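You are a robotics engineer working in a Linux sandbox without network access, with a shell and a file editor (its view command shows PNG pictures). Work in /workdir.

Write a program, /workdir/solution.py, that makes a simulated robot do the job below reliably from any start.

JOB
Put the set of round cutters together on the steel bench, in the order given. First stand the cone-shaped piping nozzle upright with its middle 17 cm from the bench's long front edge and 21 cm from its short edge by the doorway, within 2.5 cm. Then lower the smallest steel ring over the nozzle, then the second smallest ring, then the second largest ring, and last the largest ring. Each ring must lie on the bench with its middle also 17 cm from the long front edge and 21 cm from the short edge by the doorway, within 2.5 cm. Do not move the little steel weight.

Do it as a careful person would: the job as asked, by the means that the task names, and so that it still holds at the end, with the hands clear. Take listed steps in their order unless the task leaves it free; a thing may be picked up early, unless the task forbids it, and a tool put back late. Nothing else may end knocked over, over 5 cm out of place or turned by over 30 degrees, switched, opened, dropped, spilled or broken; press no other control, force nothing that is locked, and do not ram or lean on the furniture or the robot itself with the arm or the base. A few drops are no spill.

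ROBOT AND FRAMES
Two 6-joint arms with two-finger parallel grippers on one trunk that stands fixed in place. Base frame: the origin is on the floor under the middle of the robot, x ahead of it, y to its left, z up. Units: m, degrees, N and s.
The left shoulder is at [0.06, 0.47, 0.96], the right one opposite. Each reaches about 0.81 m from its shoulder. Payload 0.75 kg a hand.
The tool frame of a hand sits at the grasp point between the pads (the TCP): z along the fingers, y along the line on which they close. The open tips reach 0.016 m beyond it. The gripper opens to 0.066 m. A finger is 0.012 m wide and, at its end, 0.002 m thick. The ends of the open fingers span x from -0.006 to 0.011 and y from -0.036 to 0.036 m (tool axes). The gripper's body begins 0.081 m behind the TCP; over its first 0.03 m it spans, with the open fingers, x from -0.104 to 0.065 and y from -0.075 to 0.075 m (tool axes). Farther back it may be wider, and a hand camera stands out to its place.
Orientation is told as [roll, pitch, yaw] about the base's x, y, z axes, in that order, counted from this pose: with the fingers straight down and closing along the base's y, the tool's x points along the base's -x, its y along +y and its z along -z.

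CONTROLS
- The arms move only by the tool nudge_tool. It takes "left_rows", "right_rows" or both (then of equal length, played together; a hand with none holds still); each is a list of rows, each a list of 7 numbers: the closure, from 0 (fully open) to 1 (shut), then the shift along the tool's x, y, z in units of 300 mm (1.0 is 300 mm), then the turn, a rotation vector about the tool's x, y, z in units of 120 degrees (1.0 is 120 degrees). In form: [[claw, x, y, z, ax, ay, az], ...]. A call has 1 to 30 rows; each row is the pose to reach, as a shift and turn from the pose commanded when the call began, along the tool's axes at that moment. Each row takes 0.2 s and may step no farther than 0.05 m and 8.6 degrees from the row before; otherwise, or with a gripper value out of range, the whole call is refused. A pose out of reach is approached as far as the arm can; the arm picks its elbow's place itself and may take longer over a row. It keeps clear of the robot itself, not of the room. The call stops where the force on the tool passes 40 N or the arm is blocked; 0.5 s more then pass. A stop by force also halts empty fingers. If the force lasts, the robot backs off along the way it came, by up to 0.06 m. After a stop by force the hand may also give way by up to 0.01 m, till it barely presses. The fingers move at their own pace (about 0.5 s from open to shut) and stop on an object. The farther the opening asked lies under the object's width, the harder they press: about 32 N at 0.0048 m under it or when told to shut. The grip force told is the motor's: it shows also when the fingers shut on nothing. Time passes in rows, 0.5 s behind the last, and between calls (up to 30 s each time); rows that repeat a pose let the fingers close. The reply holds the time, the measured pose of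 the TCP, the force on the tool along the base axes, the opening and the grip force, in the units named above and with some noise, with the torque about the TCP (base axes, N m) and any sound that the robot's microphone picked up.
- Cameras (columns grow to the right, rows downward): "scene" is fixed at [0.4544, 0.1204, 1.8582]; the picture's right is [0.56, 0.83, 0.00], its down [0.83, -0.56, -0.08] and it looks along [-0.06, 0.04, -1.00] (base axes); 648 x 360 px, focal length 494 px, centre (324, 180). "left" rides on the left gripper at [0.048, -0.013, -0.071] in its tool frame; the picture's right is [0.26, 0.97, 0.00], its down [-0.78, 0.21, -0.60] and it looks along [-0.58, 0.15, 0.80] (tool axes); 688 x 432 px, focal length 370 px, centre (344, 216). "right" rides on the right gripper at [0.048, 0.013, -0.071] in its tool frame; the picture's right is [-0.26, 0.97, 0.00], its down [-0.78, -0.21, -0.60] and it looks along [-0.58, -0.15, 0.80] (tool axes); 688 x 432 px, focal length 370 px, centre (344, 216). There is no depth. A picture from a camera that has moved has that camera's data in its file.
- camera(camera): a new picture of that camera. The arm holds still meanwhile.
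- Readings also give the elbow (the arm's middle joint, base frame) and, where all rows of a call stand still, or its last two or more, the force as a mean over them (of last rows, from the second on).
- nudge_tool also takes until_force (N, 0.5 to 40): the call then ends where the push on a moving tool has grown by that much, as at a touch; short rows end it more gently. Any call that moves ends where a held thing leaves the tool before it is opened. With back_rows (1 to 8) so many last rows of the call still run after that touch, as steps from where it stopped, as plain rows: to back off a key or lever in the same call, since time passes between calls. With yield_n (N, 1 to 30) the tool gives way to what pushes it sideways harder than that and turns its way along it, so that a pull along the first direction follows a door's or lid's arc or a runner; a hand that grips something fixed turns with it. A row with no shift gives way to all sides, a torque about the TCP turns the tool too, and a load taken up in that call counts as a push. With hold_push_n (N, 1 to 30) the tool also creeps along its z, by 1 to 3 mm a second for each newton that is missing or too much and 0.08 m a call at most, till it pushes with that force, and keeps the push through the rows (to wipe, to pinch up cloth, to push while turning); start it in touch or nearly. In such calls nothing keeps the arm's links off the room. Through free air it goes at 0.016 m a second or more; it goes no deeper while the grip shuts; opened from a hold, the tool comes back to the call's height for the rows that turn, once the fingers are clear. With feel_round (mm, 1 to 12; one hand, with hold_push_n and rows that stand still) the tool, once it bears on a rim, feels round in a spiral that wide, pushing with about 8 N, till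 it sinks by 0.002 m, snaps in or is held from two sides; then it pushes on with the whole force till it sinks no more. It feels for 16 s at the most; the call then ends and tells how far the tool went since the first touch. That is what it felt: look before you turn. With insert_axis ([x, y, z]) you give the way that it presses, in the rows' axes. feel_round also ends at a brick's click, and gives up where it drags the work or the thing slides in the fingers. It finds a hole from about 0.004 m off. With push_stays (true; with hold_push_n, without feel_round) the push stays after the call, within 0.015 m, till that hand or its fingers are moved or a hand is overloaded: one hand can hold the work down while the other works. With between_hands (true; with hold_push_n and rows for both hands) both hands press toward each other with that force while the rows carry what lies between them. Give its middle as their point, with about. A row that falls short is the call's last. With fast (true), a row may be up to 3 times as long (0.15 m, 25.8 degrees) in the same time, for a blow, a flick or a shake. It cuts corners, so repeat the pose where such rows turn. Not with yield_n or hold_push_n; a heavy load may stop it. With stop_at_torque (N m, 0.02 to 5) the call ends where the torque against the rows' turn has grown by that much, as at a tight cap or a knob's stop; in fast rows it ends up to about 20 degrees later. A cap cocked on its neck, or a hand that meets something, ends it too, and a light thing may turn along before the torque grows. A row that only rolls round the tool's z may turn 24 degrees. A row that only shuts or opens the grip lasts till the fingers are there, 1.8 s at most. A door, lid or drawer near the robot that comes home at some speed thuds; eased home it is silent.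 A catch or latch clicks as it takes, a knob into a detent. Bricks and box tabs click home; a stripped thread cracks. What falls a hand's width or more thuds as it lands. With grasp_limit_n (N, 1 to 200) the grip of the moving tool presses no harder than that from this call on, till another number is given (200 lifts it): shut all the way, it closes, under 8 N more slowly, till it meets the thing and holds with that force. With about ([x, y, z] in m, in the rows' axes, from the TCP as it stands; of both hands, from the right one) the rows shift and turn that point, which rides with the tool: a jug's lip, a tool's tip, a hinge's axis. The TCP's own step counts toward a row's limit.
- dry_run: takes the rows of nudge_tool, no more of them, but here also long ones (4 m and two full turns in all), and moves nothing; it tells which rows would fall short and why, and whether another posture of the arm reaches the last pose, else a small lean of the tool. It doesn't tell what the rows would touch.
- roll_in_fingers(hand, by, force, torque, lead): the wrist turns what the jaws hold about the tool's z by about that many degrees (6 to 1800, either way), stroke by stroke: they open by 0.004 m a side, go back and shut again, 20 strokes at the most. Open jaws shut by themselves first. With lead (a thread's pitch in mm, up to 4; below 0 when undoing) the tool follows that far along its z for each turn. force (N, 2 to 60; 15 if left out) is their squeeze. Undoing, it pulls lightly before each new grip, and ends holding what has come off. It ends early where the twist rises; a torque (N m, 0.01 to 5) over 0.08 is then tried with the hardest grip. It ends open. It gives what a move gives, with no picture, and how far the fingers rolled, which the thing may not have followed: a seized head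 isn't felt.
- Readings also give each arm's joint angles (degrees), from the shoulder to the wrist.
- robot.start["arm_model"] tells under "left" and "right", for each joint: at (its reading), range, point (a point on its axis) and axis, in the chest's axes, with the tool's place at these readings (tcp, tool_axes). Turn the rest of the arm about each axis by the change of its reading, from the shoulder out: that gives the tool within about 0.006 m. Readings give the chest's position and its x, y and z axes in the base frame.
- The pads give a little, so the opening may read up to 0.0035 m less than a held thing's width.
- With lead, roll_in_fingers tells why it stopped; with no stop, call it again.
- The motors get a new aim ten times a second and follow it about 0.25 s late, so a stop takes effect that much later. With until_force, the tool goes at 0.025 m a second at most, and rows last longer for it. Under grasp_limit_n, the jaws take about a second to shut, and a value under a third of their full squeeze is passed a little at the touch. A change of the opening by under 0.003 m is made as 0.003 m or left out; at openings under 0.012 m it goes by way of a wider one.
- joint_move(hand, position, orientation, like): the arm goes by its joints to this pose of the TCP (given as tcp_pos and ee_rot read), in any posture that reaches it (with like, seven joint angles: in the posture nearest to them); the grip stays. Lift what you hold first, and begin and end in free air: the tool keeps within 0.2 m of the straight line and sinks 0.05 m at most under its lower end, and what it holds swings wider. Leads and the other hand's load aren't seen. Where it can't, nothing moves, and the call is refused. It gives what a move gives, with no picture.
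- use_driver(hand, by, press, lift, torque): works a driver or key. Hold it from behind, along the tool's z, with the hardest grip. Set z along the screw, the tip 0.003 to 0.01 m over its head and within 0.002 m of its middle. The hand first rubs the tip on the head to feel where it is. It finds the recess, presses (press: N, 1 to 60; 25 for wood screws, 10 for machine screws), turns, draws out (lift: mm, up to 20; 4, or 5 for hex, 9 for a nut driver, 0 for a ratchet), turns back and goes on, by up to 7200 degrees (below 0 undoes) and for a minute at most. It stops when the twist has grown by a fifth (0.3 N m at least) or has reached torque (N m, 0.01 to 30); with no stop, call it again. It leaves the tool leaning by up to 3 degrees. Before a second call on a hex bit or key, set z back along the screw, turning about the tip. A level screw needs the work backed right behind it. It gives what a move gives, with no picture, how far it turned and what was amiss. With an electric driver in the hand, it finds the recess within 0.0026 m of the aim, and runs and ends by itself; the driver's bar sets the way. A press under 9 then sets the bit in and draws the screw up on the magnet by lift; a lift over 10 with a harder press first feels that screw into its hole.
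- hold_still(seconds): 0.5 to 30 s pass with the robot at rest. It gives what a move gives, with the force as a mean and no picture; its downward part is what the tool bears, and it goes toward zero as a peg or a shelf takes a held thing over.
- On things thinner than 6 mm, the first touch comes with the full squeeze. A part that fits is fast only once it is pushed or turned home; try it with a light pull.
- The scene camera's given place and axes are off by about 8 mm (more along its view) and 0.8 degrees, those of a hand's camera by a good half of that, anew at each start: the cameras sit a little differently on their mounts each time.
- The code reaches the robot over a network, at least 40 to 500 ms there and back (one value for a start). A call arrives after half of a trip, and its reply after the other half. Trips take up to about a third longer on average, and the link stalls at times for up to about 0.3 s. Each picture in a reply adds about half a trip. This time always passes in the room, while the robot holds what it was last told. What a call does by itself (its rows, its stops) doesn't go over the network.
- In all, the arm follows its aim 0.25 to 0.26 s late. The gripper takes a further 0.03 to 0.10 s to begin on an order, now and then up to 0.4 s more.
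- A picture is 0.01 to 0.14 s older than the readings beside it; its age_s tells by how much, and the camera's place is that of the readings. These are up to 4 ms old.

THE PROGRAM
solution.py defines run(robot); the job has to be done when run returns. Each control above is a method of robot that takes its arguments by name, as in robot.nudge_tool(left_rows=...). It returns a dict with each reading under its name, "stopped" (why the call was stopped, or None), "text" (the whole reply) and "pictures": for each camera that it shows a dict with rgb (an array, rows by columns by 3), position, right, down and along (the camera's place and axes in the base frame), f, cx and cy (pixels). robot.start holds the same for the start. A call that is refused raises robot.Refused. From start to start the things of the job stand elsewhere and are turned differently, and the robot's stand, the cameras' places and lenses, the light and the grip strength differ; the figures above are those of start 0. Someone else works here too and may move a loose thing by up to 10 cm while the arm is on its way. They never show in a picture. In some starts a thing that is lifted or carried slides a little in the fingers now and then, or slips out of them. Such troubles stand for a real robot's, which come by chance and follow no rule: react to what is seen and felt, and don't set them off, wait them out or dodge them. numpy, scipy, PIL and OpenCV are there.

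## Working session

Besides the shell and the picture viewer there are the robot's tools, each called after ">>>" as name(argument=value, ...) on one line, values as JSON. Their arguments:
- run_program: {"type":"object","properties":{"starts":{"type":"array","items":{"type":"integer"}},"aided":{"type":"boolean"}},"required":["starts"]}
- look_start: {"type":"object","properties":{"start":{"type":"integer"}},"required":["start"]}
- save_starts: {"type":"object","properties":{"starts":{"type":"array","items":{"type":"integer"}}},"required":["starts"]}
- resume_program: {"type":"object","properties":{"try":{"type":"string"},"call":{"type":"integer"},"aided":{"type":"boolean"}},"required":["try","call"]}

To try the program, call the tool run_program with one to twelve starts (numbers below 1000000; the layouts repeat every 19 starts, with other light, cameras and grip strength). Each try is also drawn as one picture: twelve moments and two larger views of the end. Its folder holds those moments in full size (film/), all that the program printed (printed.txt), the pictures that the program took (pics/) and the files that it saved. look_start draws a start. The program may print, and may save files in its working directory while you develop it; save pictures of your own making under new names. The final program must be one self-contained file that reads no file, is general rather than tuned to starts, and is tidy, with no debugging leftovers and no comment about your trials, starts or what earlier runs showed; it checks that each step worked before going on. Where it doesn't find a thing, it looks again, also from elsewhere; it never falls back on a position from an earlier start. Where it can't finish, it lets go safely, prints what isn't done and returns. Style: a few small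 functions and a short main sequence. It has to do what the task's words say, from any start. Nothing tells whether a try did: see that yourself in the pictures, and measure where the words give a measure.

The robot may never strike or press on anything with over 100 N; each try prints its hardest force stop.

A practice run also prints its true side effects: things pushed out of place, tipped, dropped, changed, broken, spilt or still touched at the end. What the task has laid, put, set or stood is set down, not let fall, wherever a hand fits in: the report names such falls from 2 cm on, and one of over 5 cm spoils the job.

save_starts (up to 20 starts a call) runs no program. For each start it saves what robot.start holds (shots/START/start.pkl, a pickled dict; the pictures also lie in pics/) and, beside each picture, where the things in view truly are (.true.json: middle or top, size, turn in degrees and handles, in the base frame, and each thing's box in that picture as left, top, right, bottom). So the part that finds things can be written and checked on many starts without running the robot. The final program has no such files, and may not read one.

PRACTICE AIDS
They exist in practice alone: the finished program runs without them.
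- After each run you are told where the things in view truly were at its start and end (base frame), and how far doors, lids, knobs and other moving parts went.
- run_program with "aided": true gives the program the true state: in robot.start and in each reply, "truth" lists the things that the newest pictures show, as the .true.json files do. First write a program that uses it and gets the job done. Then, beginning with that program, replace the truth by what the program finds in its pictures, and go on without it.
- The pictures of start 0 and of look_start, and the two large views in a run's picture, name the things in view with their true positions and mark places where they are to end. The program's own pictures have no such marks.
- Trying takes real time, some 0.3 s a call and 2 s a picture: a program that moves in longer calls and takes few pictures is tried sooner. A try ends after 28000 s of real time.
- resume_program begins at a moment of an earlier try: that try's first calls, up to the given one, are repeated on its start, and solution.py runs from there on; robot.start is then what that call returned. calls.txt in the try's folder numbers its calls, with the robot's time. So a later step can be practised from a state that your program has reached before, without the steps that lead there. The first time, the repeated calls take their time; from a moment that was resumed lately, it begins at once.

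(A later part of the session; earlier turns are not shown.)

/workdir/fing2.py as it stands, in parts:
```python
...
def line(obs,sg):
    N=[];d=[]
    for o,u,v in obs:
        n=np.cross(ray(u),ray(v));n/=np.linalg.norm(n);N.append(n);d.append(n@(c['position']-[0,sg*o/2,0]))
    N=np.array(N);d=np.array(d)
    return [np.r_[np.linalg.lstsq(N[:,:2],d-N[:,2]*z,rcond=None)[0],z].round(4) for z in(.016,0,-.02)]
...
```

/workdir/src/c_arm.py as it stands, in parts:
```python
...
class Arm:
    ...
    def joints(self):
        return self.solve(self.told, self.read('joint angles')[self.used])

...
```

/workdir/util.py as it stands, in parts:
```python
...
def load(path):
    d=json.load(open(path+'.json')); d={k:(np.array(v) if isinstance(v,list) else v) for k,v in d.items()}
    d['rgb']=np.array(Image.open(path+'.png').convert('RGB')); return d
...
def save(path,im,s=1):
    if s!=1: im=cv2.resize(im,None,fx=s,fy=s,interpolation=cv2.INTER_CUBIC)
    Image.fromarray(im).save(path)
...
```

>>> run_program(starts=[1,9,11,4], aided=true)

```text
start 1: the program ran to its end; ended at 605 s after 275 calls; force stops 0; side effects: none; picture: runs/015_start1/film.png
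truly, at the start (base frame, m): star piping nozzle middle [0.513, 0.316, 0.921], turned -28.0 degrees; main bench top [1.039, 0.403, 0.9], turned -45.0 degrees; pastry ring middle [0.554, 0.179, 0.915], turned -152.0 degrees; pastry ring middle [0.383, 0.171, 0.915], turned -45.0 degrees; pastry ring middle [0.44, 0.086, 0.915], turned 116.0 degrees; pastry ring middle [0.361, 0.038, 0.915], turned 136.0 degrees; bench scraper middle [0.586, 0.054, 0.911], turned -55.0 degrees; test weight middle [0.652, 0.369, 0.913], turned -45.0 degrees
truly, at the end (base frame, m): star piping nozzle middle [0.484, 0.174, 0.921], turned -31.0 degrees; main bench top [1.039, 0.403, 0.9], turned -45.0 degrees; pastry ring middle [0.559, 0.169, 0.915], turned -152.0 degrees; pastry ring middle [0.383, 0.171, 0.915], turned -45.0 degrees; pastry ring middle [0.44, 0.086, 0.915], turned 116.0 degrees; pastry ring middle [0.361, 0.038, 0.915], turned 136.0 degrees
 z35 err [ 0.9 -0.8  0.6] F [ 6. -1. 10.] o42.9
 #243 l touch_down z30 err [ 1.5 -1.   4.7] F [ 6. -0. 11.] o42.9
 #245 l let_go z67 err [-2.3  0.6 -3.7] F [21. -0. -2.] o61.8
Trouble: the nest is not seen under the ring.
 #248 l travel<park z190 err [ 0.9 -2.   1.8] F [10. -2.  5.] o65.8
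SURVEY goal [464.7 174.4] nest off [1.3 3.6] {'54': [366, 174], '64': [422, 90], '44': [538, 174], '74': [344, 42]} [[806, -66], [634, 370]] t 1861
PLAN 44 mm ring left tilt 25 strain 0.8 [538. 174.] [466. 178.] offset [ 16.5 -13.    2.6] twist [ 4.4  2.2 -0.5]
 #249 l travel<inspect z99 err [ 1.1  0.1 -0.4] F [ 0. -1.  7.] o65.8
   pic52 nozzle sup 0.57 share 1.00 d [-3.3 -1.8  1.1] [-0.9 -1.  -1.7] by inspect
   pic52 nozzle sup 0.57 share 1.00 d [ 0.3 -0.2 -0.3] [-0.1  0.1  0.9] by is_weight
   pic52 weight sup 0.29 share 1.00 d [-0.8  0.5 -0.8] [-0.6  0.3 -0.5] by is_weight
 #251 l travel<inspect z99 err [-1.7 -0.8  3.9] F [ 1. -0.  6.] o65.8
   pic53 44 mm ring sup 0.69 share 1.00 d [ 1.4 -0.1 -0.8] [ 1.   0.8 -0. ] by inspect
 #254 l settle<take z63 err [-2.8  0.6 -5.3] F [-18.  -0.  -4.] o61.8
 #255 l settle<take z63 err [ 0.6 -0.1 -0.5] F [-9. -0.  0.] o61.8
   pic54 44 mm ring sup 0.73 share 1.00 d [1.1 2.8 0.1] [-0.2  0.5  0. ] by take
 #257 l settle<take z36 err [-0.  -0.4 -0.7] F [-18.   0.   0.] o61.8
 #259 l take z76 err [-0.7  0.6 -2.7] F [ 2. -1. -9.] o42.9
   pic55 44 mm ring sup 0.66 share 0.84 d [ 0.8 -0.1 -7.1] [-0.2 -0.4  0. ] by check
 #261 l lower_over z83 err [-0.3  0.8  0.6] F [24.  0.  2.] o42.9
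   pic56 44 mm ring sup 0.71 share 0.86 d [-0.4  0.2 -0.5] [0.1 0.2 0. ] by check
 #263 l settle<lower_over z97 err [-2.3 -1.6 -0.2] F [ 5. -0. -7.] o42.9
 #264 l lower_over z81 err [-0.3 -0.1  0.7] F [1. 0. 7.] o42.9
   pic57 44 mm ring sup 0.68 share 0.87 d [ 0.2  0.3 -0.5] [ 0.7 -0.1  0. ] by check
   pic57 Group sup 0.39 share 0.30 d [2.4 2.5 4. ] [-0.3  0.3 -0. ] by lower_over
 #266 l put_back z64 err [-1.7  1.6 -0.1] F [3. 1. 6.] o42.9
 #267 l touch_down z59 err [-0.4  2.4 -2.9] F [2. 1. 6.] o42.9
 #268 l touch_down z51 err [-0.5 -0.9  1.2] F [2. 1. 6.] o42.9
 #269 l touch_down z47 err [ 0.  -0.6 -0.8] F [-4. -0.  4.] o42.9
 #270 l touch_down z41 err [0.3 1.1 1.3] F [ 2. -1.  7.] o42.9
 #271 l touch_down z38 err [1.9 0.8 4.2] F [12. -0. 13.] o42.9
 #273 l let_go z70 err [-1.8  0.1 -0. ] F [20. -1. -2.] o61.8
Trouble: the nest is not seen under the ring.
 #275 l travel<park z190 err [-1.5 -1.   2.1] F [ 8. -1.  1.] o65.8
Placed: ['nozzle']
real 2030

start 9: the program ran to its end; ended at 451 s after 256 calls; force stops 1, the hardest at 40 N; side effects: none; picture: runs/015_start9/film.png
truly, at the start (base frame, m): star piping nozzle middle [0.535, -0.154, 0.921], turned 167.0 degrees; pastry ring middle [0.594, -0.215, 0.915], turned 175.0 degrees; pastry ring middle [0.339, -0.135, 0.915], turned 174.0 degrees; pastry ring middle [0.32, -0.237, 0.915], turned -90.0 degrees; pastry ring middle [0.231, -0.17, 0.915], turned -84.0 degrees; bench scraper middle [0.381, -0.343, 0.911], turned -100.0 degrees; dome bonbon mould middle [0.39, -0.547, 0.912], turned 180.0 degrees; mixing bowl middle [0.59, -0.397, 0.938], turned 180.0 degrees
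truly, at the end (base frame, m): star piping nozzle middle [0.463, -0.21, 0.924], turned 172.0 degrees; pastry ring middle [0.461, -0.214, 0.915], turned 101.0 degrees; pastry ring middle [0.461, -0.214, 0.915], turned 179.0 degrees; pastry ring middle [0.462, -0.213, 0.915], turned -108.0 degrees; pastry ring middle [0.402, -0.203, 0.93], turned -102.0 degrees; bench scraper middle [0.381, -0.343, 0.911], turned -100.0 degrees; dome bonbon mould middle [0.39, -0.547, 0.912], turned 180.0 degrees; rubber spatula middle [0.457, -0.696, 0.906], turned -176.0 degrees; mixing bowl middle [0.59, -0.397, 0.938], turned 180.0 degrees
left_ee_rot: [0.1, 1.1, -6.0]
left_wrist_force: [0.5, 0.1, -0.6]
left_mean force: [0.19, -0.04, -0.03]
left_wrist_torque: [-0.01, -0.02, 0.01]
left_opening: 0.0659
left_grasp_force: 0.0
left_joint angles: [6.0, -32.5, 0.0, 114.6, -0.1, 99.1, 0.0]
left_elbow: [-0.0499, 0.482, 1.245]
right_tcp_pos: [0.3809, -0.1758, 0.9858]
right_ee_rot: [-3.8, 4.7
 #241 r let_go z126 err [ 0.1 -0.3  2. ] F [-14.  -1. -10.] o14.1
Trouble: the right arm stopped: stopped in row 4 (right hand): the held thing left the tool; the commanded pose is now the measured one.
 #244 r travel<park z190 err [-1.2  2.7  4.7] F [9. 1. 6.] o65.9
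SURVEY goal [ 410.8 -236.2] nest off [ 3.2 16.2] {'74': [456, -228]} [[648, -184], [370, -214], [370, -242]] t 1616
PLAN 74 mm ring right tilt 0 strain 0.1 [ 456. -228.] [ 414. -220.] offset [-11.1   6.5   0.8] twist [ 1.4 -1.4 -0.8]
 #245 r travel<inspect z111 err [ 1.5 -3.5  4.6] F [ 1. -1.  5.] o65.9
   pic51 64 mm ring sup 0.68 share 1.00 d [57.7 -4.6  0.7] [ 2.  2. -0.] by inspect
   pic51 54 mm ring sup 0.65 share 0.72 d [-1.2  1.1 -0.1] [-0.  0.  0.] by read_nest
   pic51 44 mm ring sup 0.63 share 0.68 d [-1.8  0.3  0.3] [-0. -0. -0.] by read_nest
   pic51 nozzle sup 0.56 share 0.86 d [6.1 5.8 0.2] [-0.   0.  12.6] by read_nest
 #247 r travel<inspect z114 err [2.5 0.1 7.7] F [29. -1.  9.] o65.9
   pic52 74 mm ring sup 0.83 share 0.48 d [-41.8  15.9 -24.6] [-0.   0.8 -0. ] by inspect
 #250 r settle<take z46 err [-0.2 -1.5 10. ] F [ 6. -1.  7.] o27.9
 #251 r settle<take z46 err [2.6 1.3 4.8] F [-24.   1.  -6.] o27.9
 #252 r settle<take z46 err [2.8 0.4 3.6] F [7. 0. 7.] o27.9
 #253 r settle<take z46 err [2.2 0.5 0.5] F [ 1. -1.  6.] o28.1
   pic53 74 mm ring sup 0.76 share 0.33 d [-1.2  4.2 -5.1] [-1.7 -0.4 -0. ] by take
   STOP clock: 446.1
left_tcp_pos: [0.2414, 0.4512, 1.0866]
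left_ee_rot: [0.1, 1.1, -6.0]
left_wrist_force: [0.1, 0.8, 0.8]
left_mean force: [0.72, -0.05, 0.44]
left_wrist_torque: [0.01, 0.01, -0.01]
left_opening: 0.0659
left_grasp_force: 0.2
left_joint angles: [6.0, -32.5, 0.0, 114.6, -0.1, 99.1, 0.0]
left_elbow: [-0.0499, 0.482, 1.245]
right_tcp_pos: [0.5021, -0.2268, 0.9468]
right_ee_rot: [2.4, -0.8, 4
Trouble: the right arm stopped: stopped in row 5 (right hand): the force on the tool passed its limit at 40 N (the readings are from after the stop); the commanded pose is now the measured one.
 #256 r travel<park z190 err [-4.3 -1.5  7.3] F [9. 0. 7.] o27.9
Placed: ['nozzle', '44 mm ring', '54 mm ring', '64 mm ring']
real 1727

start 11: the program ran to its end; ended at 577 s after 288 calls; force stops 0; side effects: none; picture: runs/015_start11/film.png
truly, at the start (base frame, m): star piping nozzle middle [0.52, 0.252, 0.921], turned 101.0 degrees; pastry ring middle [0.652, 0.185, 0.915], turned -91.0 degrees; pastry ring middle [0.445, 0.106, 0.915], turned -128.0 degrees; pastry ring middle [0.502, 0.021, 0.915], turned -45.0 degrees; pastry ring middle [0.399, 0.0, 0.915], turned 142.0 degrees; bench scraper middle [0.62, -0.011, 0.911], turned -55.0 degrees; test weight middle [0.686, 0.304, 0.913], turned -45.0 degrees
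truly, at the end (base frame, m): star piping nozzle middle [0.562, 0.092, 0.921], turned 89.0 degrees; pastry ring middle [0.568, 0.088, 0.915], turned -114.0 degrees; pastry ring middle [0.568, 0.087, 0.915], turned -115.0 degrees; pastry ring middle [0.507, 0.048, 0.915], turned -52.0 degrees; pastry ring middle [0.399, 0.0, 0.915], turned 142.0 degrees
st is not seen under the ring.
 #259 l travel<park z190 err [-4.1  0.4  2.1] F [ 8. -1.  3.] o66.0
SURVEY goal [553.3 101.3] nest off [14.7 -9.3] {'74': [400, 4], '64': [516, 36]} [[792, -134], [686, 312], [790, -198], [790, -68]] t 1766
PLAN 64 mm ring left tilt 35 strain 1.7 [516.  36.] [568.  92.] offset [ 0.5 -1.1 -1.8] twist [ 1.  -1.1 -0.6]
 #260 l travel<inspect z85 err [ 0.3 -8.1  5.9] F [-18.  -1.  -2.] o66.0
   pic53 54 mm ring sup 0.74 share 1.00 d [-1.7 -7.3 -5.3] [ 3.3  2.4 -0. ] by inspect
   pic53 44 mm ring sup 0.72 share 0.53 d [-0.1  3.4  0.4] [-0. -0. -0.] by read_nest
   pic53 nozzle sup 0.61 share 0.51 d [ 1.9 -2.2  0.2] [  0.    0.  -23.1] by read_nest
 #262 l travel<inspect z85 err [ 0.6  1.3 12.7] F [-20.  -1.  -3.] o66.0
   pic54 64 mm ring sup 0.65 share 0.88 d [-5.   3.7  1.8] [-3.8  0.1 -0. ] by inspect
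 #265 l settle<take z58 err [ 2.8 -0.1  6.4] F [ 4. -0.  6.] o27.9
 #266 l settle<take z58 err [ 1.  -0.9 -0.2] F [6. 2. 5.] o27.9
   pic55 64 mm ring sup 0.69 share 0.89 d [0.4 0.6 1.6] [-0.5  0.1  0. ] by take
 #268 l settle<take z35 err [ 2.4 -0.8  6. ] F [-21.  -2.  -1.] o27.9
 #269 l settle<take z35 err [ 2.6 -0.9  5.2] F [6. 1. 6.] o27.9
 #270 l settle<take z35 err [0.2 0.5 0.2] F [6. 1. 5.] o27.9
 #272 l take z75 err [1.1 1.4 9.5] F [ 1. -1. -8.] o4.1
   pic56 64 mm ring sup 0.75 share 0.66 d [-1.7  2.3  0.4] [-0.3 -0.  -0. ] by check
 #274 l lower_over z74 err [ 0.8  0.2 12.8] F [-17.   1.  -2.] o4.1
   pic57 64 mm ring sup 0.73 share 0.67 d [-0.2  0.1 -0. ] [0.2 0.2 0. ] by check
 #276 l settle<lower_over z88 err [0.6 0.4 4.7] F [-24.  -0.  -6.] o4.1
 #277 l lower_over z72 err [0.8 1.3 7.4] F [4. 0. 6.] o4.1
   pic58 64 mm ring sup 0.67 share 0.68 d [ 0.2  0.1 -0.5] [ 0.4 -0.4  0. ] by check
   pic58 Group sup 0.58 share 0.21 d [-0.5  6.7 -0.7] [-1.7 -0.9  0. ] by lower_over
 #279 l settle<lower_over z70 err [-1.6 -0.2 10. ] F [29.  1.  2.] o4.1
 #280 l settle<lower_over z70 err [-1.2  1.2 12.8] F [-17.  -2.  -3.] o4.1
 #281 l settle<lower_over z70 err [0.4 1.  7.3] F [-25.  -1.  -6.] o4.1
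 #282 l settle<lower_over z70 err [ 1.1 -0.2  6.7] F [-3.  1.  3.] o4.1
 #283 l put_back z55 err [ 1.1  0.  15. ] F [4. 1. 7.] o4.1
 #284 l touch_down z65 err [ 0.4 -0.1  5.9] F [-23.  -3.  -5.] o4.1
 #286 l let_go z104 err [ 0.2  1.7 13.1] F [24.  2.  1.] o14.3
Trouble: something is in the way of the left hand.
 #288 l travel<park z190 err [-4.9  0.5 -0.7] F [10. -1.  4.] o66.0
Placed: ['nozzle', '44 mm ring', '54 mm ring']
real 1963

start 4: the program ran to its end; ended at 206 s after 74 calls; force stops 0; side effects: none; picture: runs/015_start4/film.png
truly, at the start (base frame, m): star piping nozzle middle [0.58, 0.024, 0.921], turned 96.0 degrees; main bench top [1.02, -0.3, 0.9], turned -90.0 degrees; pastry ring middle [0.633, -0.154, 0.915], turned -129.0 degrees; pastry ring middle [0.37, -0.057, 0.915], turned -90.0 degrees; pastry ring middle [0.37, -0.177, 0.915], turned -90.0 degrees; pastry ring middle [0.305, -0.117, 0.915], turned -90.0 degrees; bench scraper middle [0.431, -0.283, 0.911], turned -100.0 degrees; dome bonbon mould middle [0.44, -0.487, 0.912], turned 180.0 degrees; mixing bowl middle [0.64, -0.337, 0.938], turned 180.0 degrees
truly, at the end (base frame, m): star piping nozzle middle [0.67, -0.005, 0.921], turned 137.0 degrees; main bench top [1.02, -0.3, 0.9], turned -90.0 degrees; pastry ring middle [0.633, -0.154, 0.915], turned -129.0 degrees; pastry ring middle [0.37, -0.057, 0.915], turned -90.0 degrees; pastry ring middle [0.37, -0.177, 0.915], turned -90.0 degrees; pastry ring middle [0.305, -0.117, 0.915], turned -90.0 degrees; dome bonbon mould middle [0.44, -0.487, 0.912], turned 180.0 degrees; bench scraper middle [0.431, -0.283, 0.911], turned -100.0 degrees; rubber spatula middle [0.507, -0.636, 0.906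], turned -176.0 degrees
vel<park z190 err [0.3 1.6 1.4] F [11. -2.  5.] o65.9
SURVEY goal [460.6 -71.8] nest off [0. 0.] {'64': [364, -176], '74': [300, -116], '54': [366, -58], '44': [624, -156]} [[644, -22], [694, -112]] t 375
PLAN nozzle right tilt 55 strain 10.7 [644. -22.] [460.6 -71.8] offset [1.2 3.  7.1] twist [-0.6  1.9  0.7]
 #53 r travel<inspect z69 err [ 1.3  1.8 -6.3] F [-18.   0.  -1.] o65.7
   pic9 nozzle sup 0.55 share 1.00 d [-0.3  3.6 -0.3] [0.8 0.7 0.3] by inspect
   pic9 nozzle sup 0.55 share 1.00 d [-0.  0.  0.] [ 0.  -0.   0.1] by is_weight
   pic9 weight sup 0.32 share 1.00 d [ 0.  -0.1 -0.5] [-0.4 -0.1  0.1] by is_weight
 #56 r settle<take z54 err [ 0.3  0.1 -1.9] F [-23.   2.   1.] o41.7
   pic10 nozzle sup 0.56 share 1.00 d [-0.3 -1.2  0.4] [-0.1 -0.2 -1.4] by take
 #58 r settle<take z37 err [-0.5 -1.1 -1.9] F [-26.  -1.  -0.] o41.7
 #59 r settle<take z37 err [ 0.2  2.2 -0.6] F [21. -1. -4.] o41.7
 #60 r settle<take z37 err [0.2 2.5 0.3] F [ 2.  2. -6.] o41.7
 #61 r settle<take z37 err [ 0.1 -1.8  0.3] F [32.  0. -3.] o41.7
 #63 r take z82 err [-0.7 -0.1  0.8] F [ 1.  1. -8.] o0.0
   pic11 nozzle sup 0.23 share 0.64 d [-2.2  3.8 -7.4] [ 1.1  1.1 39.8] by check
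 #66 r let_go z110 err [ 0.5 -0.8  2.5] F [27. -1.  1.] o41.7
Trouble: the nozzle is not seen in the hand.
 #69 r travel<park z190 err [-3.3 -0.5  2.1] F [8. 1. 4.] o65.7
SURVEY goal [460.6 -71.8] nest off [0. 0.] {'64': [364, -176], '74': [300, -116], '54': [366, -58], '44': [624, -156]} [[664, -10], [694, -112]] t 492
Trouble: the nozzle is out of reach.
SURVEY goal [460.6 -71.8] nest off [0. 0.] {'64': [364, -176], '74': [300, -116], '54': [366, -58], '44': [624, -156]} [[664, -10], [694, -112]] t 531
Trouble: the nozzle is out of reach.
SURVEY goal [460.6 -71.8] nest off [0. 0.] {'64': [364, -176], '74': [300, -116], '54': [366, -58], '44': [624, -156]} [[664, -10], [694, -112]] t 563
Trouble: the nozzle is out of reach.
SURVEY goal [460.6 -71.8] nest off [0. 0.] {'64': [364, -176], '74': [300, -116], '54': [366, -58], '44': [624, -156]} [[664, -10], [694, -112]] t 597
Trouble: the nozzle is out of reach.
SURVEY goal [460.6 -71.8] nest off [0. 0.] {'64': [364, -176], '74': [300, -116], '54': [366, -58], '44': [624, -156]} [[664, -10], [694, -112]] t 635
Trouble: the nozzle is out of reach.
SURVEY goal [460.6 -71.8] nest off [0. 0.] {'64': [364, -176], '74': [300, -116], '54': [366, -58], '44': [624, -156]} [[664, -10], [694, -112]] t 672
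Trouble: the nozzle is out of reach.
Placed: []
real 677
```

```bash
cd /workdir; for s in 1 9 11 4; do echo == $s; grep -E "^(Trouble|PLAN|empty)" runs/015_start$s/printed.txt | cut -c1-130; done; grep -E "Group" runs/015_start*/printed.txt | cut -c10-110
```

```text
== 1
empty 0.0 0.0 0.0658
empty 0.0 0.0 0.0656
PLAN nozzle left tilt 5 strain 0.1 [494. 318.] [464.7 174.4] offset [0. 0. 0.] twist [0. 0. 0.]
PLAN 44 mm ring left tilt 20 strain 0.5 [534. 182.] [466. 178.] offset [16.9 -4.4  5.5] twist [ 3.6  2.5 -0.3]
Trouble: the nest is not seen under the ring.
PLAN 44 mm ring left tilt 20 strain 0.5 [534. 182.] [466. 178.] offset [ 17.4 -10.7   2.4] twist [ 5.2  1.1 -0.8]
Trouble: the nest is not seen under the ring.
PLAN 44 mm ring left tilt 20 strain 0.7 [536. 180.] [466. 178.] offset [ 17.6 -11.2   2.6] twist [ 4.5  1.8 -0.5]
Trouble: the nest is not seen under the ring.
PLAN 44 mm ring left tilt 20 strain 0.6 [536. 180.] [466. 178.] offset [ 17.  -10.5   2.6] twist [ 4.4  2.1 -0.5]
Trouble: the nest is not seen under the ring.
PLAN 44 mm ring left tilt 20 strain 0.6 [536. 180.] [466. 178.] offset [ 16.9 -10.4   2. ] twist [ 4.5  1.8 -0.5]
Trouble: the nest is not seen under the ring.
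PLAN 44 mm ring left tilt 20 strain 0.7 [538. 180.] [466. 178.] offset [ 17.3 -10.8   2.3] twist [ 4.6  1.9 -0.6]
Trouble: the nest is not seen under the ring.
PLAN 44 mm ring left tilt 20 strain 0.7 [538. 178.] [466. 178.] offset [ 16.1 -12.    2.5] twist [ 4.6  1.7 -0.5]
Trouble: the nest is not seen under the ring.
PLAN 44 mm ring left tilt 20 strain 0.7 [538. 178.] [466. 178.] offset [ 16.7 -11.2   2.4] twist [ 4.6  2.1 -0.5]
Trouble: the nest is not seen under the ring.
PLAN 44 mm ring left tilt 25 strain 0.8 [538. 174.] [466. 178.] offset [ 16.5 -13.    2.6] twist [ 4.4  2.2 -0.5]
Trouble: the nest is not seen under the ring.
== 9
empty 0.0 0.0 0.0659
empty 0.0 0.0 0.0659
PLAN nozzle right tilt 15 strain 0.5 [ 534. -170.] [ 410.8 -236.2] offset [0. 0. 0.] twist [0. 0. 0.]
PLAN 44 mm ring right tilt 20 strain 1.7 [ 594. -230.] [ 414. -236.] offset [-0.4 10.4  1.5] twist [ 1.3  0.5 -0.3]
Trouble: the right arm stopped: stopped in row 15 (right hand): the held thing left the tool; the commanded pose is now the measur
PLAN 44 mm ring right tilt 0 strain 0.0 [ 468. -238.] [ 412. -236.] offset [ 0.7 10.2 -0.9] twist [ 2.5 -1.4 -0.8]
Trouble: the 44 mm ring is no longer where it was.
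PLAN 44 mm ring right tilt 10 strain 0.5 [ 516. -264.] [ 412. -236.] offset [-0.1 11.9  5.6] twist [ 3.1 -2.2 -0.8]
PLAN 54 mm ring right tilt 0 strain 0.0 [ 340. -150.] [ 412. -234.] offset [-0.9 12.8  0.4] twist [ 3.  -1.5 -0.8]
PLAN 64 mm ring right tilt 0 strain 0.0 [ 330. -246.] [ 414. -236.] offset [ 2.2 11.   1.8] twist [ 2.8 -3.4 -0.8]
Trouble: the nest is not seen under the ring.
PLAN 64 mm ring right tilt 0 strain 0.0 [ 320. -252.] [ 414. -236.] offset [-6.9  8.3 -1.3] twist [ 2.2 -3.6 -0.8]
Trouble: the nest is not seen under the ring.
PLAN 64 mm ring right tilt 0 strain 0.0 [ 332. -246.] [ 452. -228.] offset [ 3.9 16.2 -2.4] twist [ 2.2 -4.4 -0.8]
PLAN 74 mm ring right tilt 0 strain 0.0 [ 244. -182.] [ 452. -230.] offset [-9.   9.2 -1.8] twist [ 1.9 -2.5 -0.7]
Trouble: the right arm stopped: stopped in row 4 (right hand): the held thing left the tool; the commanded pose is now the measure
PLAN 74 mm ring right tilt 0 strain 0.1 [ 456. -228.] [ 414. -220.] offset [-11.1   6.5   0.8] twist [ 1.4 -1.4 -0.8]
Trouble: the right arm stopped: stopped in row 5 (right hand): the force on the tool passed its limit at 40 N (the readings are fr
== 11
empty 0.0 0.0 0.066
empty 0.0 0.0 0.066
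PLAN nozzle left tilt 30 strain 1.2 [520. 256.] [553.3 101.3] offset [0. 0. 0.] twist [0. 0. 0.]
PLAN 44 mm ring left tilt 40 strain 2.1 [652. 190.] [554. 102.] offset [-2.9 -3.  -1.4] twist [ 1.1  1.5 -0.6]
PLAN 54 mm ring left tilt 35 strain 1.6 [446. 110.] [566.  94.] offset [-0.2 -5.  -3.3] twist [ 1.1 -0.8 -0.6]
Trouble: the nest is not seen under the ring.
PLAN 54 mm ring left tilt 35 strain 1.6 [446. 110.] [566.  94.] offset [-0.2 -2.5 -2.4] twist [ 1.  -0.9 -0.6]
Trouble: the nest is not seen under the ring.
PLAN 54 mm ring left tilt 35 strain 1.6 [446. 108.] [566.  94.] offset [ 0.7 -2.5 -2.7] twist [ 0.9 -0.7 -0.5]
Trouble: the left arm stopped: stopped in row 5 (left hand): the held thing left the tool; the commanded pose is now the measured 
PLAN 54 mm ring left tilt 35 strain 1.6 [456. 146.] [566.  94.] offset [ 0.3 -1.1 -2.5] twist [ 0.9 -0.8 -0.5]
Trouble: the left arm stopped: stopped in row 5 (left hand): the held thing left the tool; the commanded pose is now the measured 
PLAN 54 mm ring left tilt 35 strain 1.6 [448. 180.] [566.  94.] offset [ 0.6 -2.2 -2.4] twist [ 0.8 -0.9 -0.4]
PLAN 64 mm ring left tilt 35 strain 1.7 [502.  24.] [568.  90.] offset [ 0.2 -2.9 -2.6] twist [ 0.9 -0.8 -0.5]
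Trouble: the nest is not seen under the ring.
PLAN 64 mm ring left tilt 35 strain 1.6 [490.  42.] [566.  90.] offset [ 1.8 -0.  -0.6] twist [ 1.1 -0.7 -0.7]
Trouble: the nest is not seen under the ring.
PLAN 64 mm ring left tilt 35 strain 1.7 [516.  36.] [568.  92.] offset [ 0.5 -1.1 -1.8] twist [ 1.  -1.1 -0.6]
Trouble: something is in the way of the left hand.
== 4
empty 0.0 0.0 0.0655
empty 0.0 0.0 0.0658
PLAN nozzle left tilt 50 strain 3.8 [576.  22.] [460.6 -71.8] offset [0. 0. 0.] twist [0. 0. 0.]
Trouble: the nozzle is not seen in the hand.
PLAN nozzle right tilt 50 strain 4.6 [592.  -6.] [460.6 -71.8] offset [0. 0. 0.] twist [0. 0. 0.]
Trouble: the nozzle is not seen in the hand.
PLAN nozzle left tilt 50 strain 5.8 [614.   6.] [460.6 -71.8] offset [-0.3  6.8  1.9] twist [-1.1 -1.2  1.3]
Trouble: the nozzle is not seen in the hand.
PLAN nozzle right tilt 55 strain 10.7 [644. -22.] [460.6 -71.8] offset [1.2 3.  7.1] twist [-0.6  1.9  0.7]
Trouble: the nozzle is not seen in the hand.
Trouble: the nozzle is out of reach.
Trouble: the nozzle is out of reach.
Trouble: the nozzle is out of reach.
Trouble: the nozzle is out of reach.
Trouble: the nozzle is out of reach.
Trouble: the nozzle is out of reach.
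start1/printed.txt:   pic9 Group sup 0.15 share 0.19 d [ 5.7 -2.7  6. ] [ 0.4  0.6 -0. ] by lower_ove
start1/printed.txt:   pic15 Group sup 0.03 share 0.35 d [-0.3  0.7 -0.2] [-0. -0. -0.] by lower_over
start1/printed.txt:   pic21 Group sup 0.34 share 0.29 d [ 3.  -0.6  2. ] [ 0.   0.1 -0. ] by lower_ov
start1/printed.txt:   pic27 Group sup 0.15 share 0.21 d [ 4.8 -3.8  5.1] [0.7 0.3 0. ] by lower_over
start1/printed.txt:   pic33 Group sup 0.14 share 0.21 d [ 4.6 -2.9  6. ] [ 0.4  0.6 -0. ] by lower_ov
start1/printed.txt:   pic39 Group sup 0.02 share 0.38 d [ 0.1 -0.5  0.2] [ 0. -0.  0.] by lower_over
start1/printed.txt:   pic45 Group sup 0.35 share 0.29 d [1.9 0.3 2.3] [-0.1  0.  -0. ] by lower_over
start1/printed.txt:   pic51 Group sup 0.39 share 0.24 d [ 4.1 -0.   1.2] [ 0.  -0.1  0. ] by lower_ov
start1/printed.txt:   pic57 Group sup 0.39 share 0.30 d [2.4 2.5 4. ] [-0.3  0.3 -0. ] by lower_over
start11/printed.txt:   pic9 Group sup 0.47 share 0.30 d [-0.1  3.8 -3.1] [-0.  0.  0.] by lower_over
start11/printed.txt:   pic10 Group sup 0.48 share 0.29 d [-0.2 -0.8 -2.1] [ 0.8 -0.5 -0. ] by lower_o
start11/printed.txt:   pic11 Group sup 0.49 share 0.33 d [ 1.3 -0.3 -0.6] [-0.1  0.1  0. ] by lower_o
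start11/printed.txt:   pic12 Group sup 0.51 share 0.35 d [ 1.8 -0.6 -0.2] [ 0.4 -0.4  0. ] by lower_o
start11/printed.txt:   pic13 Group sup 0.55 share 0.35 d [ 1.  -0.  -0.1] [ 0.1 -0.3 -0. ] by lower_o
start11/printed.txt:   pic19 Group sup 0.83 share 0.16 d [ 4.5 -2.4 -3.9] [ 0.7  0.  -0. ] by lower_o
start11/printed.txt:   pic20 Group sup 0.83 share 0.15 d [ 0.4 -0.2  0.2] [-0.1 -0.7 -0. ] by lower_o
start11/printed.txt:   pic26 Group sup 0.78 share 0.12 d [ 5.  -2.4 -0.4] [ 0.5 -0.1  0. ] by lower_o
start11/printed.txt:   pic38 Group sup 0.60 share 0.31 d [0.3 3.  0.4] [ 0.5 -1.3 -0. ] by lower_over
start11/printed.txt:   pic39 Group sup 0.72 share 0.26 d [-0.1 -1.1 -2.1] [-0.5  0.3 -0. ] by lower_o
start11/printed.txt:   pic40 Group sup 0.82 share 0.19 d [ 0.6 -0.3 -0.2] [-0.3 -0.1  0. ] by lower_o
start11/printed.txt:   pic46 Group sup 0.00 share 0.00 d [0. 0. 0.] [0. 0. 0.] by lower_over
start11/printed.txt:   pic52 Group sup 0.00 share 0.00 d [0. 0. 0.] [0. 0. 0.] by lower_over
start11/printed.txt:   pic58 Group sup 0.58 share 0.21 d [-0.5  6.7 -0.7] [-1.7 -0.9  0. ] by lower_o
start9/printed.txt:   pic16 Group sup 0.61 share 0.16 d [ 1.5 -2.6  0.5] [ 0.6  0.1 -0. ] by lower_ov
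start9/printed.txt:   pic17 Group sup 0.70 share 0.26 d [ 0.9 -0.4 -1.2] [-1.8  1.1  0. ] by lower_ov
start9/printed.txt:   pic23 Group sup 0.65 share 0.87 d [ 3.   1.  -4.4] [-0.7  0.   0. ] by lower_ov
start9/printed.txt:   pic24 Group sup 0.61 share 0.80 d [-0.4  0.5  0. ] [ 0.3  0.3 -0. ] by lower_ov
start9/printed.txt:   pic25 Group sup 0.61 share 0.88 d [ 0.4  0.2 -1.3] [ 0.3  0.  -0. ] by lower_ov
start9/printed.txt:   pic31 Group sup 0.25 share 0.46 d [1.5 0.1 1.2] [0.1 2.8 0. ] by lower_over
start9/printed.txt:   pic37 Group sup 0.18 share 0.59 d [ 1.7 -3.4  2.8] [-0.6 -0.3 -0. ] by lower_ov
start9/printed.txt:   pic43 Group sup 0.47 share 0.47 d [ 1.4  0.2 -1.6] [-0.5 -1.9  0. ] by lower_ov
start9/printed.txt:   pic44 Group sup 0.54 share 0.45 d [-0.1  0.7  2. ] [ 1.3  0.2 -0. ] by lower_ov
start9/printed.txt:   pic45 Group sup 0.58 share 0.41 d [-0.2  0.   3. ] [ 0.4  0.6 -0. ] by lower_ov
```

```bash
cd /workdir; head -62 runs/015_start4/printed.txt | cut -c1-130 | grep -v is_weight
```

```text
empty 0.0 0.0 0.0655
empty 0.0 0.0 0.0658
SURVEY goal [460.6 -71.8] nest off [0. 0.] {'64': [364, -176], '74': [300, -116], '54': [366, -58], '44': [624, -156]} [[576, 22],
PLAN nozzle left tilt 50 strain 3.8 [576.  22.] [460.6 -71.8] offset [0. 0. 0.] twist [0. 0. 0.]
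 #10 l travel<inspect z69 err [-1.3 -0.3 -6.2] F [-16.  -1.   2.] o65.5
   pic0 nozzle sup 0.70 share 1.00 d [-2.4  8.   0.9] [ 0.2  1.7 20.9] by inspect
 #13 l settle<take z52 err [-0.2  1.2 -1.7] F [-20.  -2.  -1.] o41.4
   pic1 nozzle sup 0.67 share 1.00 d [-0.  -1.1 -0.4] [0.1 0.3 0.5] by take
 #15 l settle<take z32 err [-0.6  0.4  2.3] F [-21.  -2.   1.] o41.4
 #16 l settle<take z32 err [ 0.5 -0.8 -0.2] F [-16.  -2.   1.] o41.4
 #18 l take z73 err [-1.4 -1.   2.4] F [ 5.  1. -8.] o0.0
   pic2 nozzle sup 0.30 share 0.57 d [-0.3  3.1 -6.2] [ 0.7 -0.8 76.6] by check
 #21 l let_go z103 err [-1.   0.4  3.5] F [23.  1.  0.] o41.9
Trouble: the nozzle is not seen in the hand.
 #24 l travel<park z190 err [-2.5 -0.4  2.3] F [11. -2.  6.] o65.9
SURVEY goal [460.6 -71.8] nest off [0. 0.] {'64': [364, -176], '74': [300, -116], '54': [366, -58], '44': [624, -156]} [[592, -6],
PLAN nozzle right tilt 50 strain 4.6 [592.  -6.] [460.6 -71.8] offset [0. 0. 0.] twist [0. 0. 0.]
 #25 r travel<inspect z69 err [-4.3  1.1 -4.9] F [-14.  -0.   2.] o65.8
   pic3 nozzle sup 0.62 share 1.00 d [ 2.   4.4 10.2] [ 1.  -1.5  2.2] by inspect
 #28 r settle<take z57 err [ 1.3  0.6 -1.9] F [-21.   1.  -2.] o41.9
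   pic4 nozzle sup 0.63 share 1.00 d [ 1.  -0.8 -0.4] [-0.4 -0.5 -1.7] by take
 #30 r settle<take z38 err [-0.7 -0.7 -0.2] F [-24.  -1.  -0.] o41.9
 #32 r take z78 err [-0.8 -1.1  2.5] F [ 2. -1. -8.] o0.0
   pic5 nozzle sup 0.31 share 0.42 d [-3.8  5.6  3.1] [-2.4 -1.5  9. ] by check
 #35 r let_go z110 err [ 0.  -0.6  4. ] F [26. -1.  2.] o41.7
Trouble: the nozzle is not seen in the hand.
 #38 r travel<park z190 err [-1.9 -0.6  1.5] F [8. 2. 5.] o65.7
SURVEY goal [460.6 -71.8] nest off [0. 0.] {'64': [364, -176], '74': [300, -116], '54': [366, -58], '44': [624, -156]} [[614, 6], 
PLAN nozzle left tilt 50 strain 5.8 [614.   6.] [460.6 -71.8] offset [-0.3  6.8  1.9] twist [-1.1 -1.2  1.3]
 #39 l travel<inspect z71 err [-4.3  1.5 -5.5] F [-18.  -0.   1.] o65.9
   pic6 nozzle sup 0.70 share 1.00 d [ 4.3 -0.1 -0.9] [  0.5  -0.6 -15.9] by inspect
 #42 l settle<take z51 err [ 0.3 -0.6 -1.9] F [-24.   1.  -2.] o41.9
   pic7 nozzle sup 0.64 share 1.00 d [ 0.9 -2.  -1.8] [0.1 0.3 0.3] by take
 #44 l settle<take z30 err [ 0.7  0.3 -0.7] F [-29.   0.  -1.] o41.9
 #46 l take z69 err [-0.8 -0.7  4.8] F [-1.  0. -8.] o0.0
   pic8 nozzle sup 0.19 share 0.47 d [1.4 0.6 0.2] [0.3 0.1 7.4] by check
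 #49 l let_go z102 err [-1.3 -0.3  2.1] F [30.  0.  2.] o42.3
Trouble: the nozzle is not seen in the hand.
 #52 l travel<park z190 err [0.3 1.6 1.4] F [11. -2.  5.] o65.9
SURVEY goal [460.6 -71.8] nest off [0. 0.] {'64': [364, -176], '74': [300, -116], '54': [366, -58], '44': [624, -156]} [[644, -22]
PLAN nozzle right tilt 55 strain 10.7 [644. -22.] [460.6 -71.8] offset [1.2 3.  7.1] twist [-0.6  1.9  0.7]
 #53 r travel<inspect z69 err [ 1.3  1.8 -6.3] F [-18.   0.  -1.] o65.7
   pic9 nozzle sup 0.55 share 1.00 d [-0.3  3.6 -0.3] [0.8 0.7 0.3] by inspect
 #56 r settle<take z54 err [ 0.3  0.1 -1.9] F [-23.   2.   1.] o41.7
   pic10 nozzle sup 0.56 share 1.00 d [-0.3 -1.2  0.4] [-0.1 -0.2 -1.4] by take
 #58 r settle<take z37 err [-0.5 -1.1 -1.9] F [-26.  -1.  -0.] o41.7
 #59 r settle<take z37 err [ 0.2  2.2 -0.6] F [21. -1. -4.] o41.7
 #60 r settle<take z37 err [0.2 2.5 0.3] F [ 2.  2. -6.] o41.7
 #61 r settle<take z37 err [ 0.1 -1.8  0.3] F [32.  0. -3.] o41.7
 #63 r take z82 err [-0.7 -0.1  0.8] F [ 1.  1. -8.] o0.0
   pic11 nozzle sup 0.23 share 0.64 d [-2.2  3.8 -7.4] [ 1.1  1.1 39.8] by check
 #66 r let_go z110 err [ 0.5 -0.8  2.5] F [27. -1.  1.] o41.7
Trouble: the nozzle is not seen in the hand.
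 #69 r travel<park z190 err [-3.3 -0.5  2.1] F [8. 1. 4.] o65.7
```

```bash
cd /workdir; cat > tj.py <<'EOF'
import pickle,glob,sys,numpy as np,cv2
from util import save
np.set_printoptions(precision=2,suppress=True,linewidth=200)
runs=sorted(sum((glob.glob(f'runs/{a}*/joints.pkl') for a in sys.argv[1:]),[]))
rows=[]
for f in runs:
    J=pickle.load(open(f,'rb')); ims=[]
    for j in range(5):
        im=np.full((200,300,3),255,np.uint8); sc=[80,35,50,80,80][j]; y0=[100,150,130,100,110][j]
        for g in np.arange(-2,5,.5): cv2.line(im,(0,int(y0-g*sc)),(300,int(y0-g*sc)),(0,0,0) if g==0 else (220,220,220))
        for d in J:
            dq=d['q'][j]-d['q0'][j]
            if d['n']>1 or abs(dq)<.3 or d['by']=='touch_down': continue
            cv2.circle(im,(int((d['reach']-.3)*650),int(y0-(d['q'][j]-d['o'][j])*sc)),2 if abs(dq)<2 else 3,(255,0,0) if dq>0 else (0,0,255),-1)
        cv2.putText(im,f[5:16] if j==0 else str(j),(5,15),0,.5,(0,0,0)); ims.append(im)
    rows.append(np.hstack(ims))
save('pics/a.png',np.vstack(rows))
EOF
python tj.py 015; python - <<'EOF'
import pickle,numpy as np
np.set_printoptions(precision=2,suppress=True,linewidth=200)
J=pickle.load(open('/workdir/runs/015_start11/joints.pkl','rb'))
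for d in J[-19:-1]: print(d['by'][:8],'%.2f'%d['reach'],'q',d['q'][1:3],'dq',(d['q']-d['q0'])[:3],'lag',(d['q']-d['o'])[:5],'err',(d['q']-d['w'])[:5])
EOF
```

```text
travel 0.58 q [23.01 78.04] dq [ 26.24  57.36 -36.62] lag [-0.02 -0.58  0.52  0.15  0.12] err [ 0.75 -0.53 -0.03  0.26 -0.13]
travel 0.59 q [30.18 63.79] dq [  3.19   7.17 -14.24] lag [-0.2  -0.5   0.11  0.07  0.36] err [-0.12 -0.97 -0.44 -0.03  0.11]
settle 0.60 q [31.59 68.85] dq [4.06 1.38 5.04] lag [-0.15 -0.15 -1.07 -0.27  0.68] err [ 0.03  0.01 -1.07 -0.12  0.43]
settle 0.60 q [31.63 70.  ] dq [0.05 0.03 1.15] lag [-0.1  -0.12 -0.62 -0.06  0.28] err [ 0.08  0.04  0.08  0.21 -0.4 ]
settle 0.61 q [35.45 66.88] dq [ 0.87  3.83 -3.12] lag [ 0.08 -0.28 -0.17 -0.54  0.4 ] err [ 0.18 -0.16 -0.72 -0.39  0.13]
settle 0.61 q [35.52 67.02] dq [-0.14  0.07  0.14] lag [ 0.16 -0.23 -0.75 -0.22  0.39] err [ 0.04 -0.09 -0.58  0.32 -0.01]
settle 0.61 q [35.5  67.77] dq [ 0.01 -0.02  0.75] lag [ 0.17 -0.25 -0.53 -0.18  0.08] err [ 0.05 -0.11  0.17 -0.28 -0.32]
take 0.61 q [33.36 62.21] dq [-0.13 -2.15 -5.58] lag [ 0.06  2.33 -0.03 -0.07  0.11] err [-0.1  -0.57 -0.58 -0.17  0.21]
lower_ov 0.63 q [33.27 61.97] dq [ 3.9  -0.09 -0.23] lag [-0.03 -0.51  0.51 -0.16 -0.12] err [ 0.05 -1.08 -0.04 -0.26 -0.37]
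settle 0.63 q [33.63 59.97] dq [-0.12  0.35 -2.  ] lag [ 0.06 -0.33  0.16 -0.05  0.07] err [-0.06 -0.2  -0.39  0.11  0.19]
lower_ov 0.64 q [36.45 57.7 ] dq [-6.55  2.83 -2.27] lag [-0.   -0.58 -0.32 -0.11  0.31] err [-0.12 -0.47 -0.32  0.04  0.06]
settle 0.63 q [34.39 61.28] dq [-0.68 -2.06  3.58] lag [ 0.12  1.69  0.37 -0.04 -0.06] err [-0.   -1.3   0.69  0.11 -0.36]
settle 0.63 q [34.36 60.83] dq [-0.12 -0.03 -0.44] lag [-0.   -0.75  0.8   0.15 -0.1 ] err [-0.12 -1.33  0.25  0.05 -0.  ]
settle 0.63 q [35.2  60.23] dq [ 0.06  0.85 -0.61] lag [-0.15 -0.6   0.44 -0.01  0.14] err [-0.07 -0.48 -0.36 -0.11  0.24]
settle 0.63 q [35.3  60.26] dq [0.02 0.09 0.03] lag [-0.19 -0.51 -0.33  0.12  0.25] err [-0.05 -0.39 -0.33  0.27  0.  ]
put_back 0.61 q [34.42 63.23] dq [ 3.58 -0.88  2.98] lag [-0.14 -0.47 -0.74 -0.48  0.71] err [ 0.06 -1.03 -0.74 -0.33  0.46]
touch_do 0.61 q [34.46 62.79] dq [-0.03  0.04 -0.44] lag [ 0.15 -0.76  0.75  0.14 -0.48] err [ 0.03 -0.62  0.2   0.04 -0.38]
let_go 0.59 q [28.29 64.81] dq [-1.6  -6.19  2.08] lag [ 0.    2.01 -0.7  -0.27  0.18] err [-0.15 -0.87 -0.7  -0.15  0.4 ]
```

View /workdir/pics/a.png

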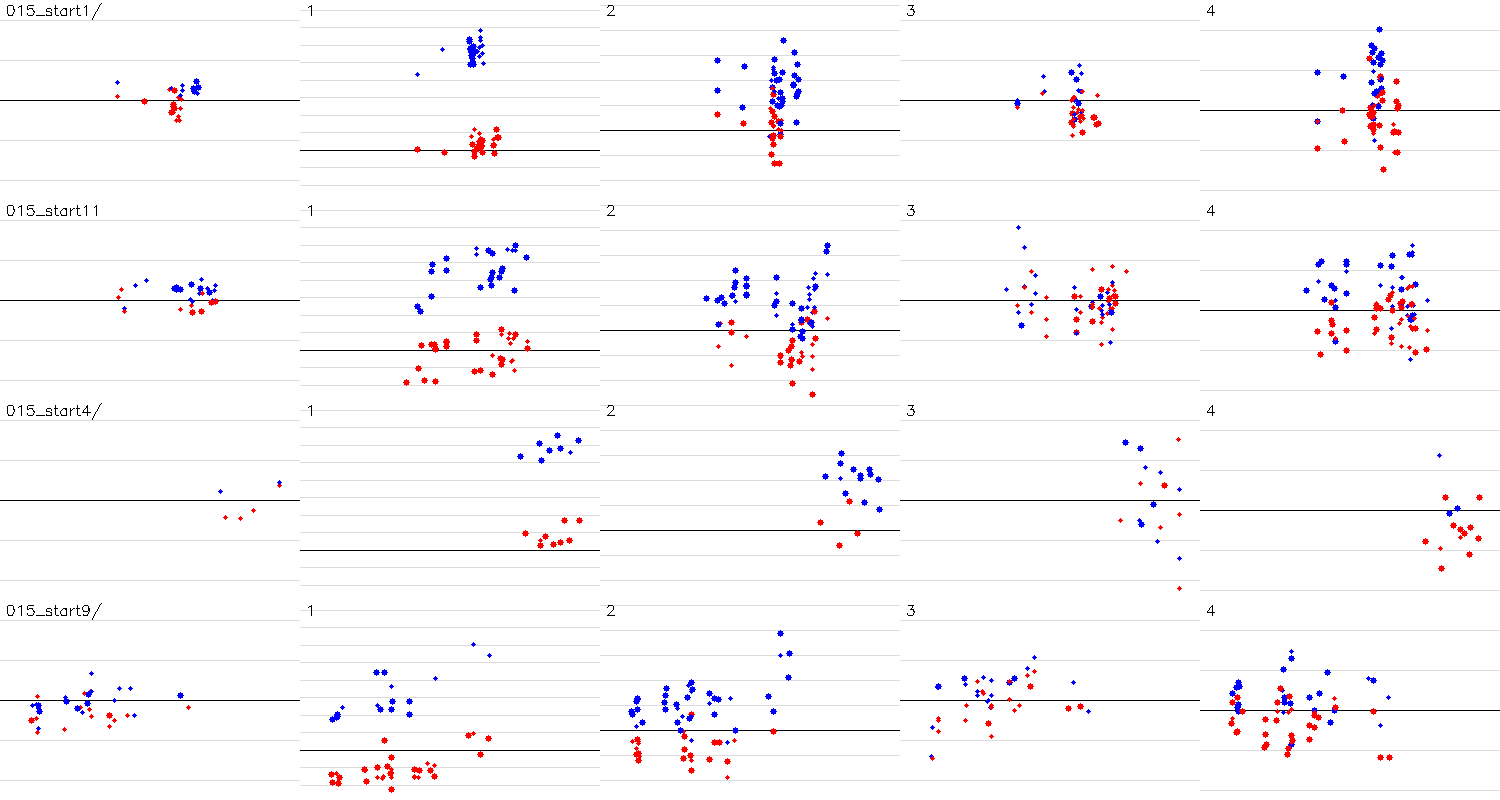

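```bash
cd /workdir; python vw.py 015_start9 31r 31 37r 23; cp pics/a.png pics/b.png; python vw.py 015_start1 15 57; cp pics/a.png pics/c.png; python vw.py 015_start11 19 46; python -c "
from PIL import Image; import numpy as np
Image.fromarray(np.vstack([np.array(Image.open(f'pics/{k}.png')) for k in 'ca'])).save('pics/a.png')"; grep -n -A22 "pic28 64" runs/015_start9/printed.txt | cut -c1-120
```

```text
145:   pic28 64 mm ring sup 0.76 share 0.36 d [-1.8 -0.9  1.8] [ 0.2 -0.9 -0. ] by take
146- #135 r settle<take z36 err [-0.4  2.5  0.8] F [ 5. -2.  5.] o27.9
147- #136 r settle<take z36 err [ 2.2 -1.6  2.8] F [-14.   1.  -4.] o27.9
148- #137 r settle<take z36 err [ 2.2 -1.2  2.9] F [-6.  0. -0.] o27.9
149- #138 r settle<take z36 err [ 0.8 -0.8  0.7] F [ 5. -1.  6.] o27.9
150- #140 r take z76 err [-0.5  2.   5.8] F [ -1.  -0. -10.] o1.9
151-   pic29 64 mm ring sup 0.71 share 0.21 d [5.6 0.5 0.1] [ 1.1 -1.5  0. ] by check
152- #142 r lower_over z65 err [-0.3 -0.7  6.5] F [-17.   1.  -6.] o1.9
153-   pic30 64 mm ring sup 0.78 share 0.22 d [ 0.6 -0.  -3.4] [ 0.5 -0.2 -0. ] by check
154- #144 r settle<lower_over z82 err [-0.7 -1.1  4. ] F [-17.  -0.  -7.] o1.9
155- #145 r lower_over z55 err [ 4.4 -4.   8.7] F [11. -1. 13.] o2.3
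156-   pic31 64 mm ring sup 0.63 share 0.25 d [-2.2  0.7  2.1] [ 0.6  1.5 -0. ] by check
157-   pic31 Group sup 0.25 share 0.46 d [1.5 0.1 1.2] [0.1 2.8 0. ] by lower_over
158- #147 r put_back z58 err [1.4 1.6 7.7] F [3. 0. 6.] o1.9
159- #148 r touch_down z60 err [0.4 0.1 1.6] F [-16.   1.  -4.] o1.9
160- #149 r touch_down z57 err [2.1 0.  4. ] F [ 2. -1.  6.] o1.9
161- #151 r let_go z100 err [-0.  -0.1  5.1] F [-2. -0. -9.] o13.9
162-Trouble: the nest is not seen under the ring.
163- #154 r travel<park z190 err [-0.9  0.1  5.9] F [10.  0.  6.] o65.9
164-SURVEY goal [ 410.8 -236.2] nest off [3.2 0.2] {'64': [320, -252], '74': [234, -186]} [[648, -184]] t 929
165-PLAN 64 mm ring right tilt 0 strain 0.0 [ 320. -252.] [ 414. -236.] offset [-6.9  8.3 -1.3] twist [ 2.2 -3.6 -0.8]
166- #155 r travel<inspect z109 err [0.7 1.3 8.3] F [ 4. -0.  8.] o65.9
167-   pic32 54 mm ring sup 0.74 share 1.00 d [ 25.5  13.5 -27. ] [-1.9 -1.3 -0. ] by inspect
```

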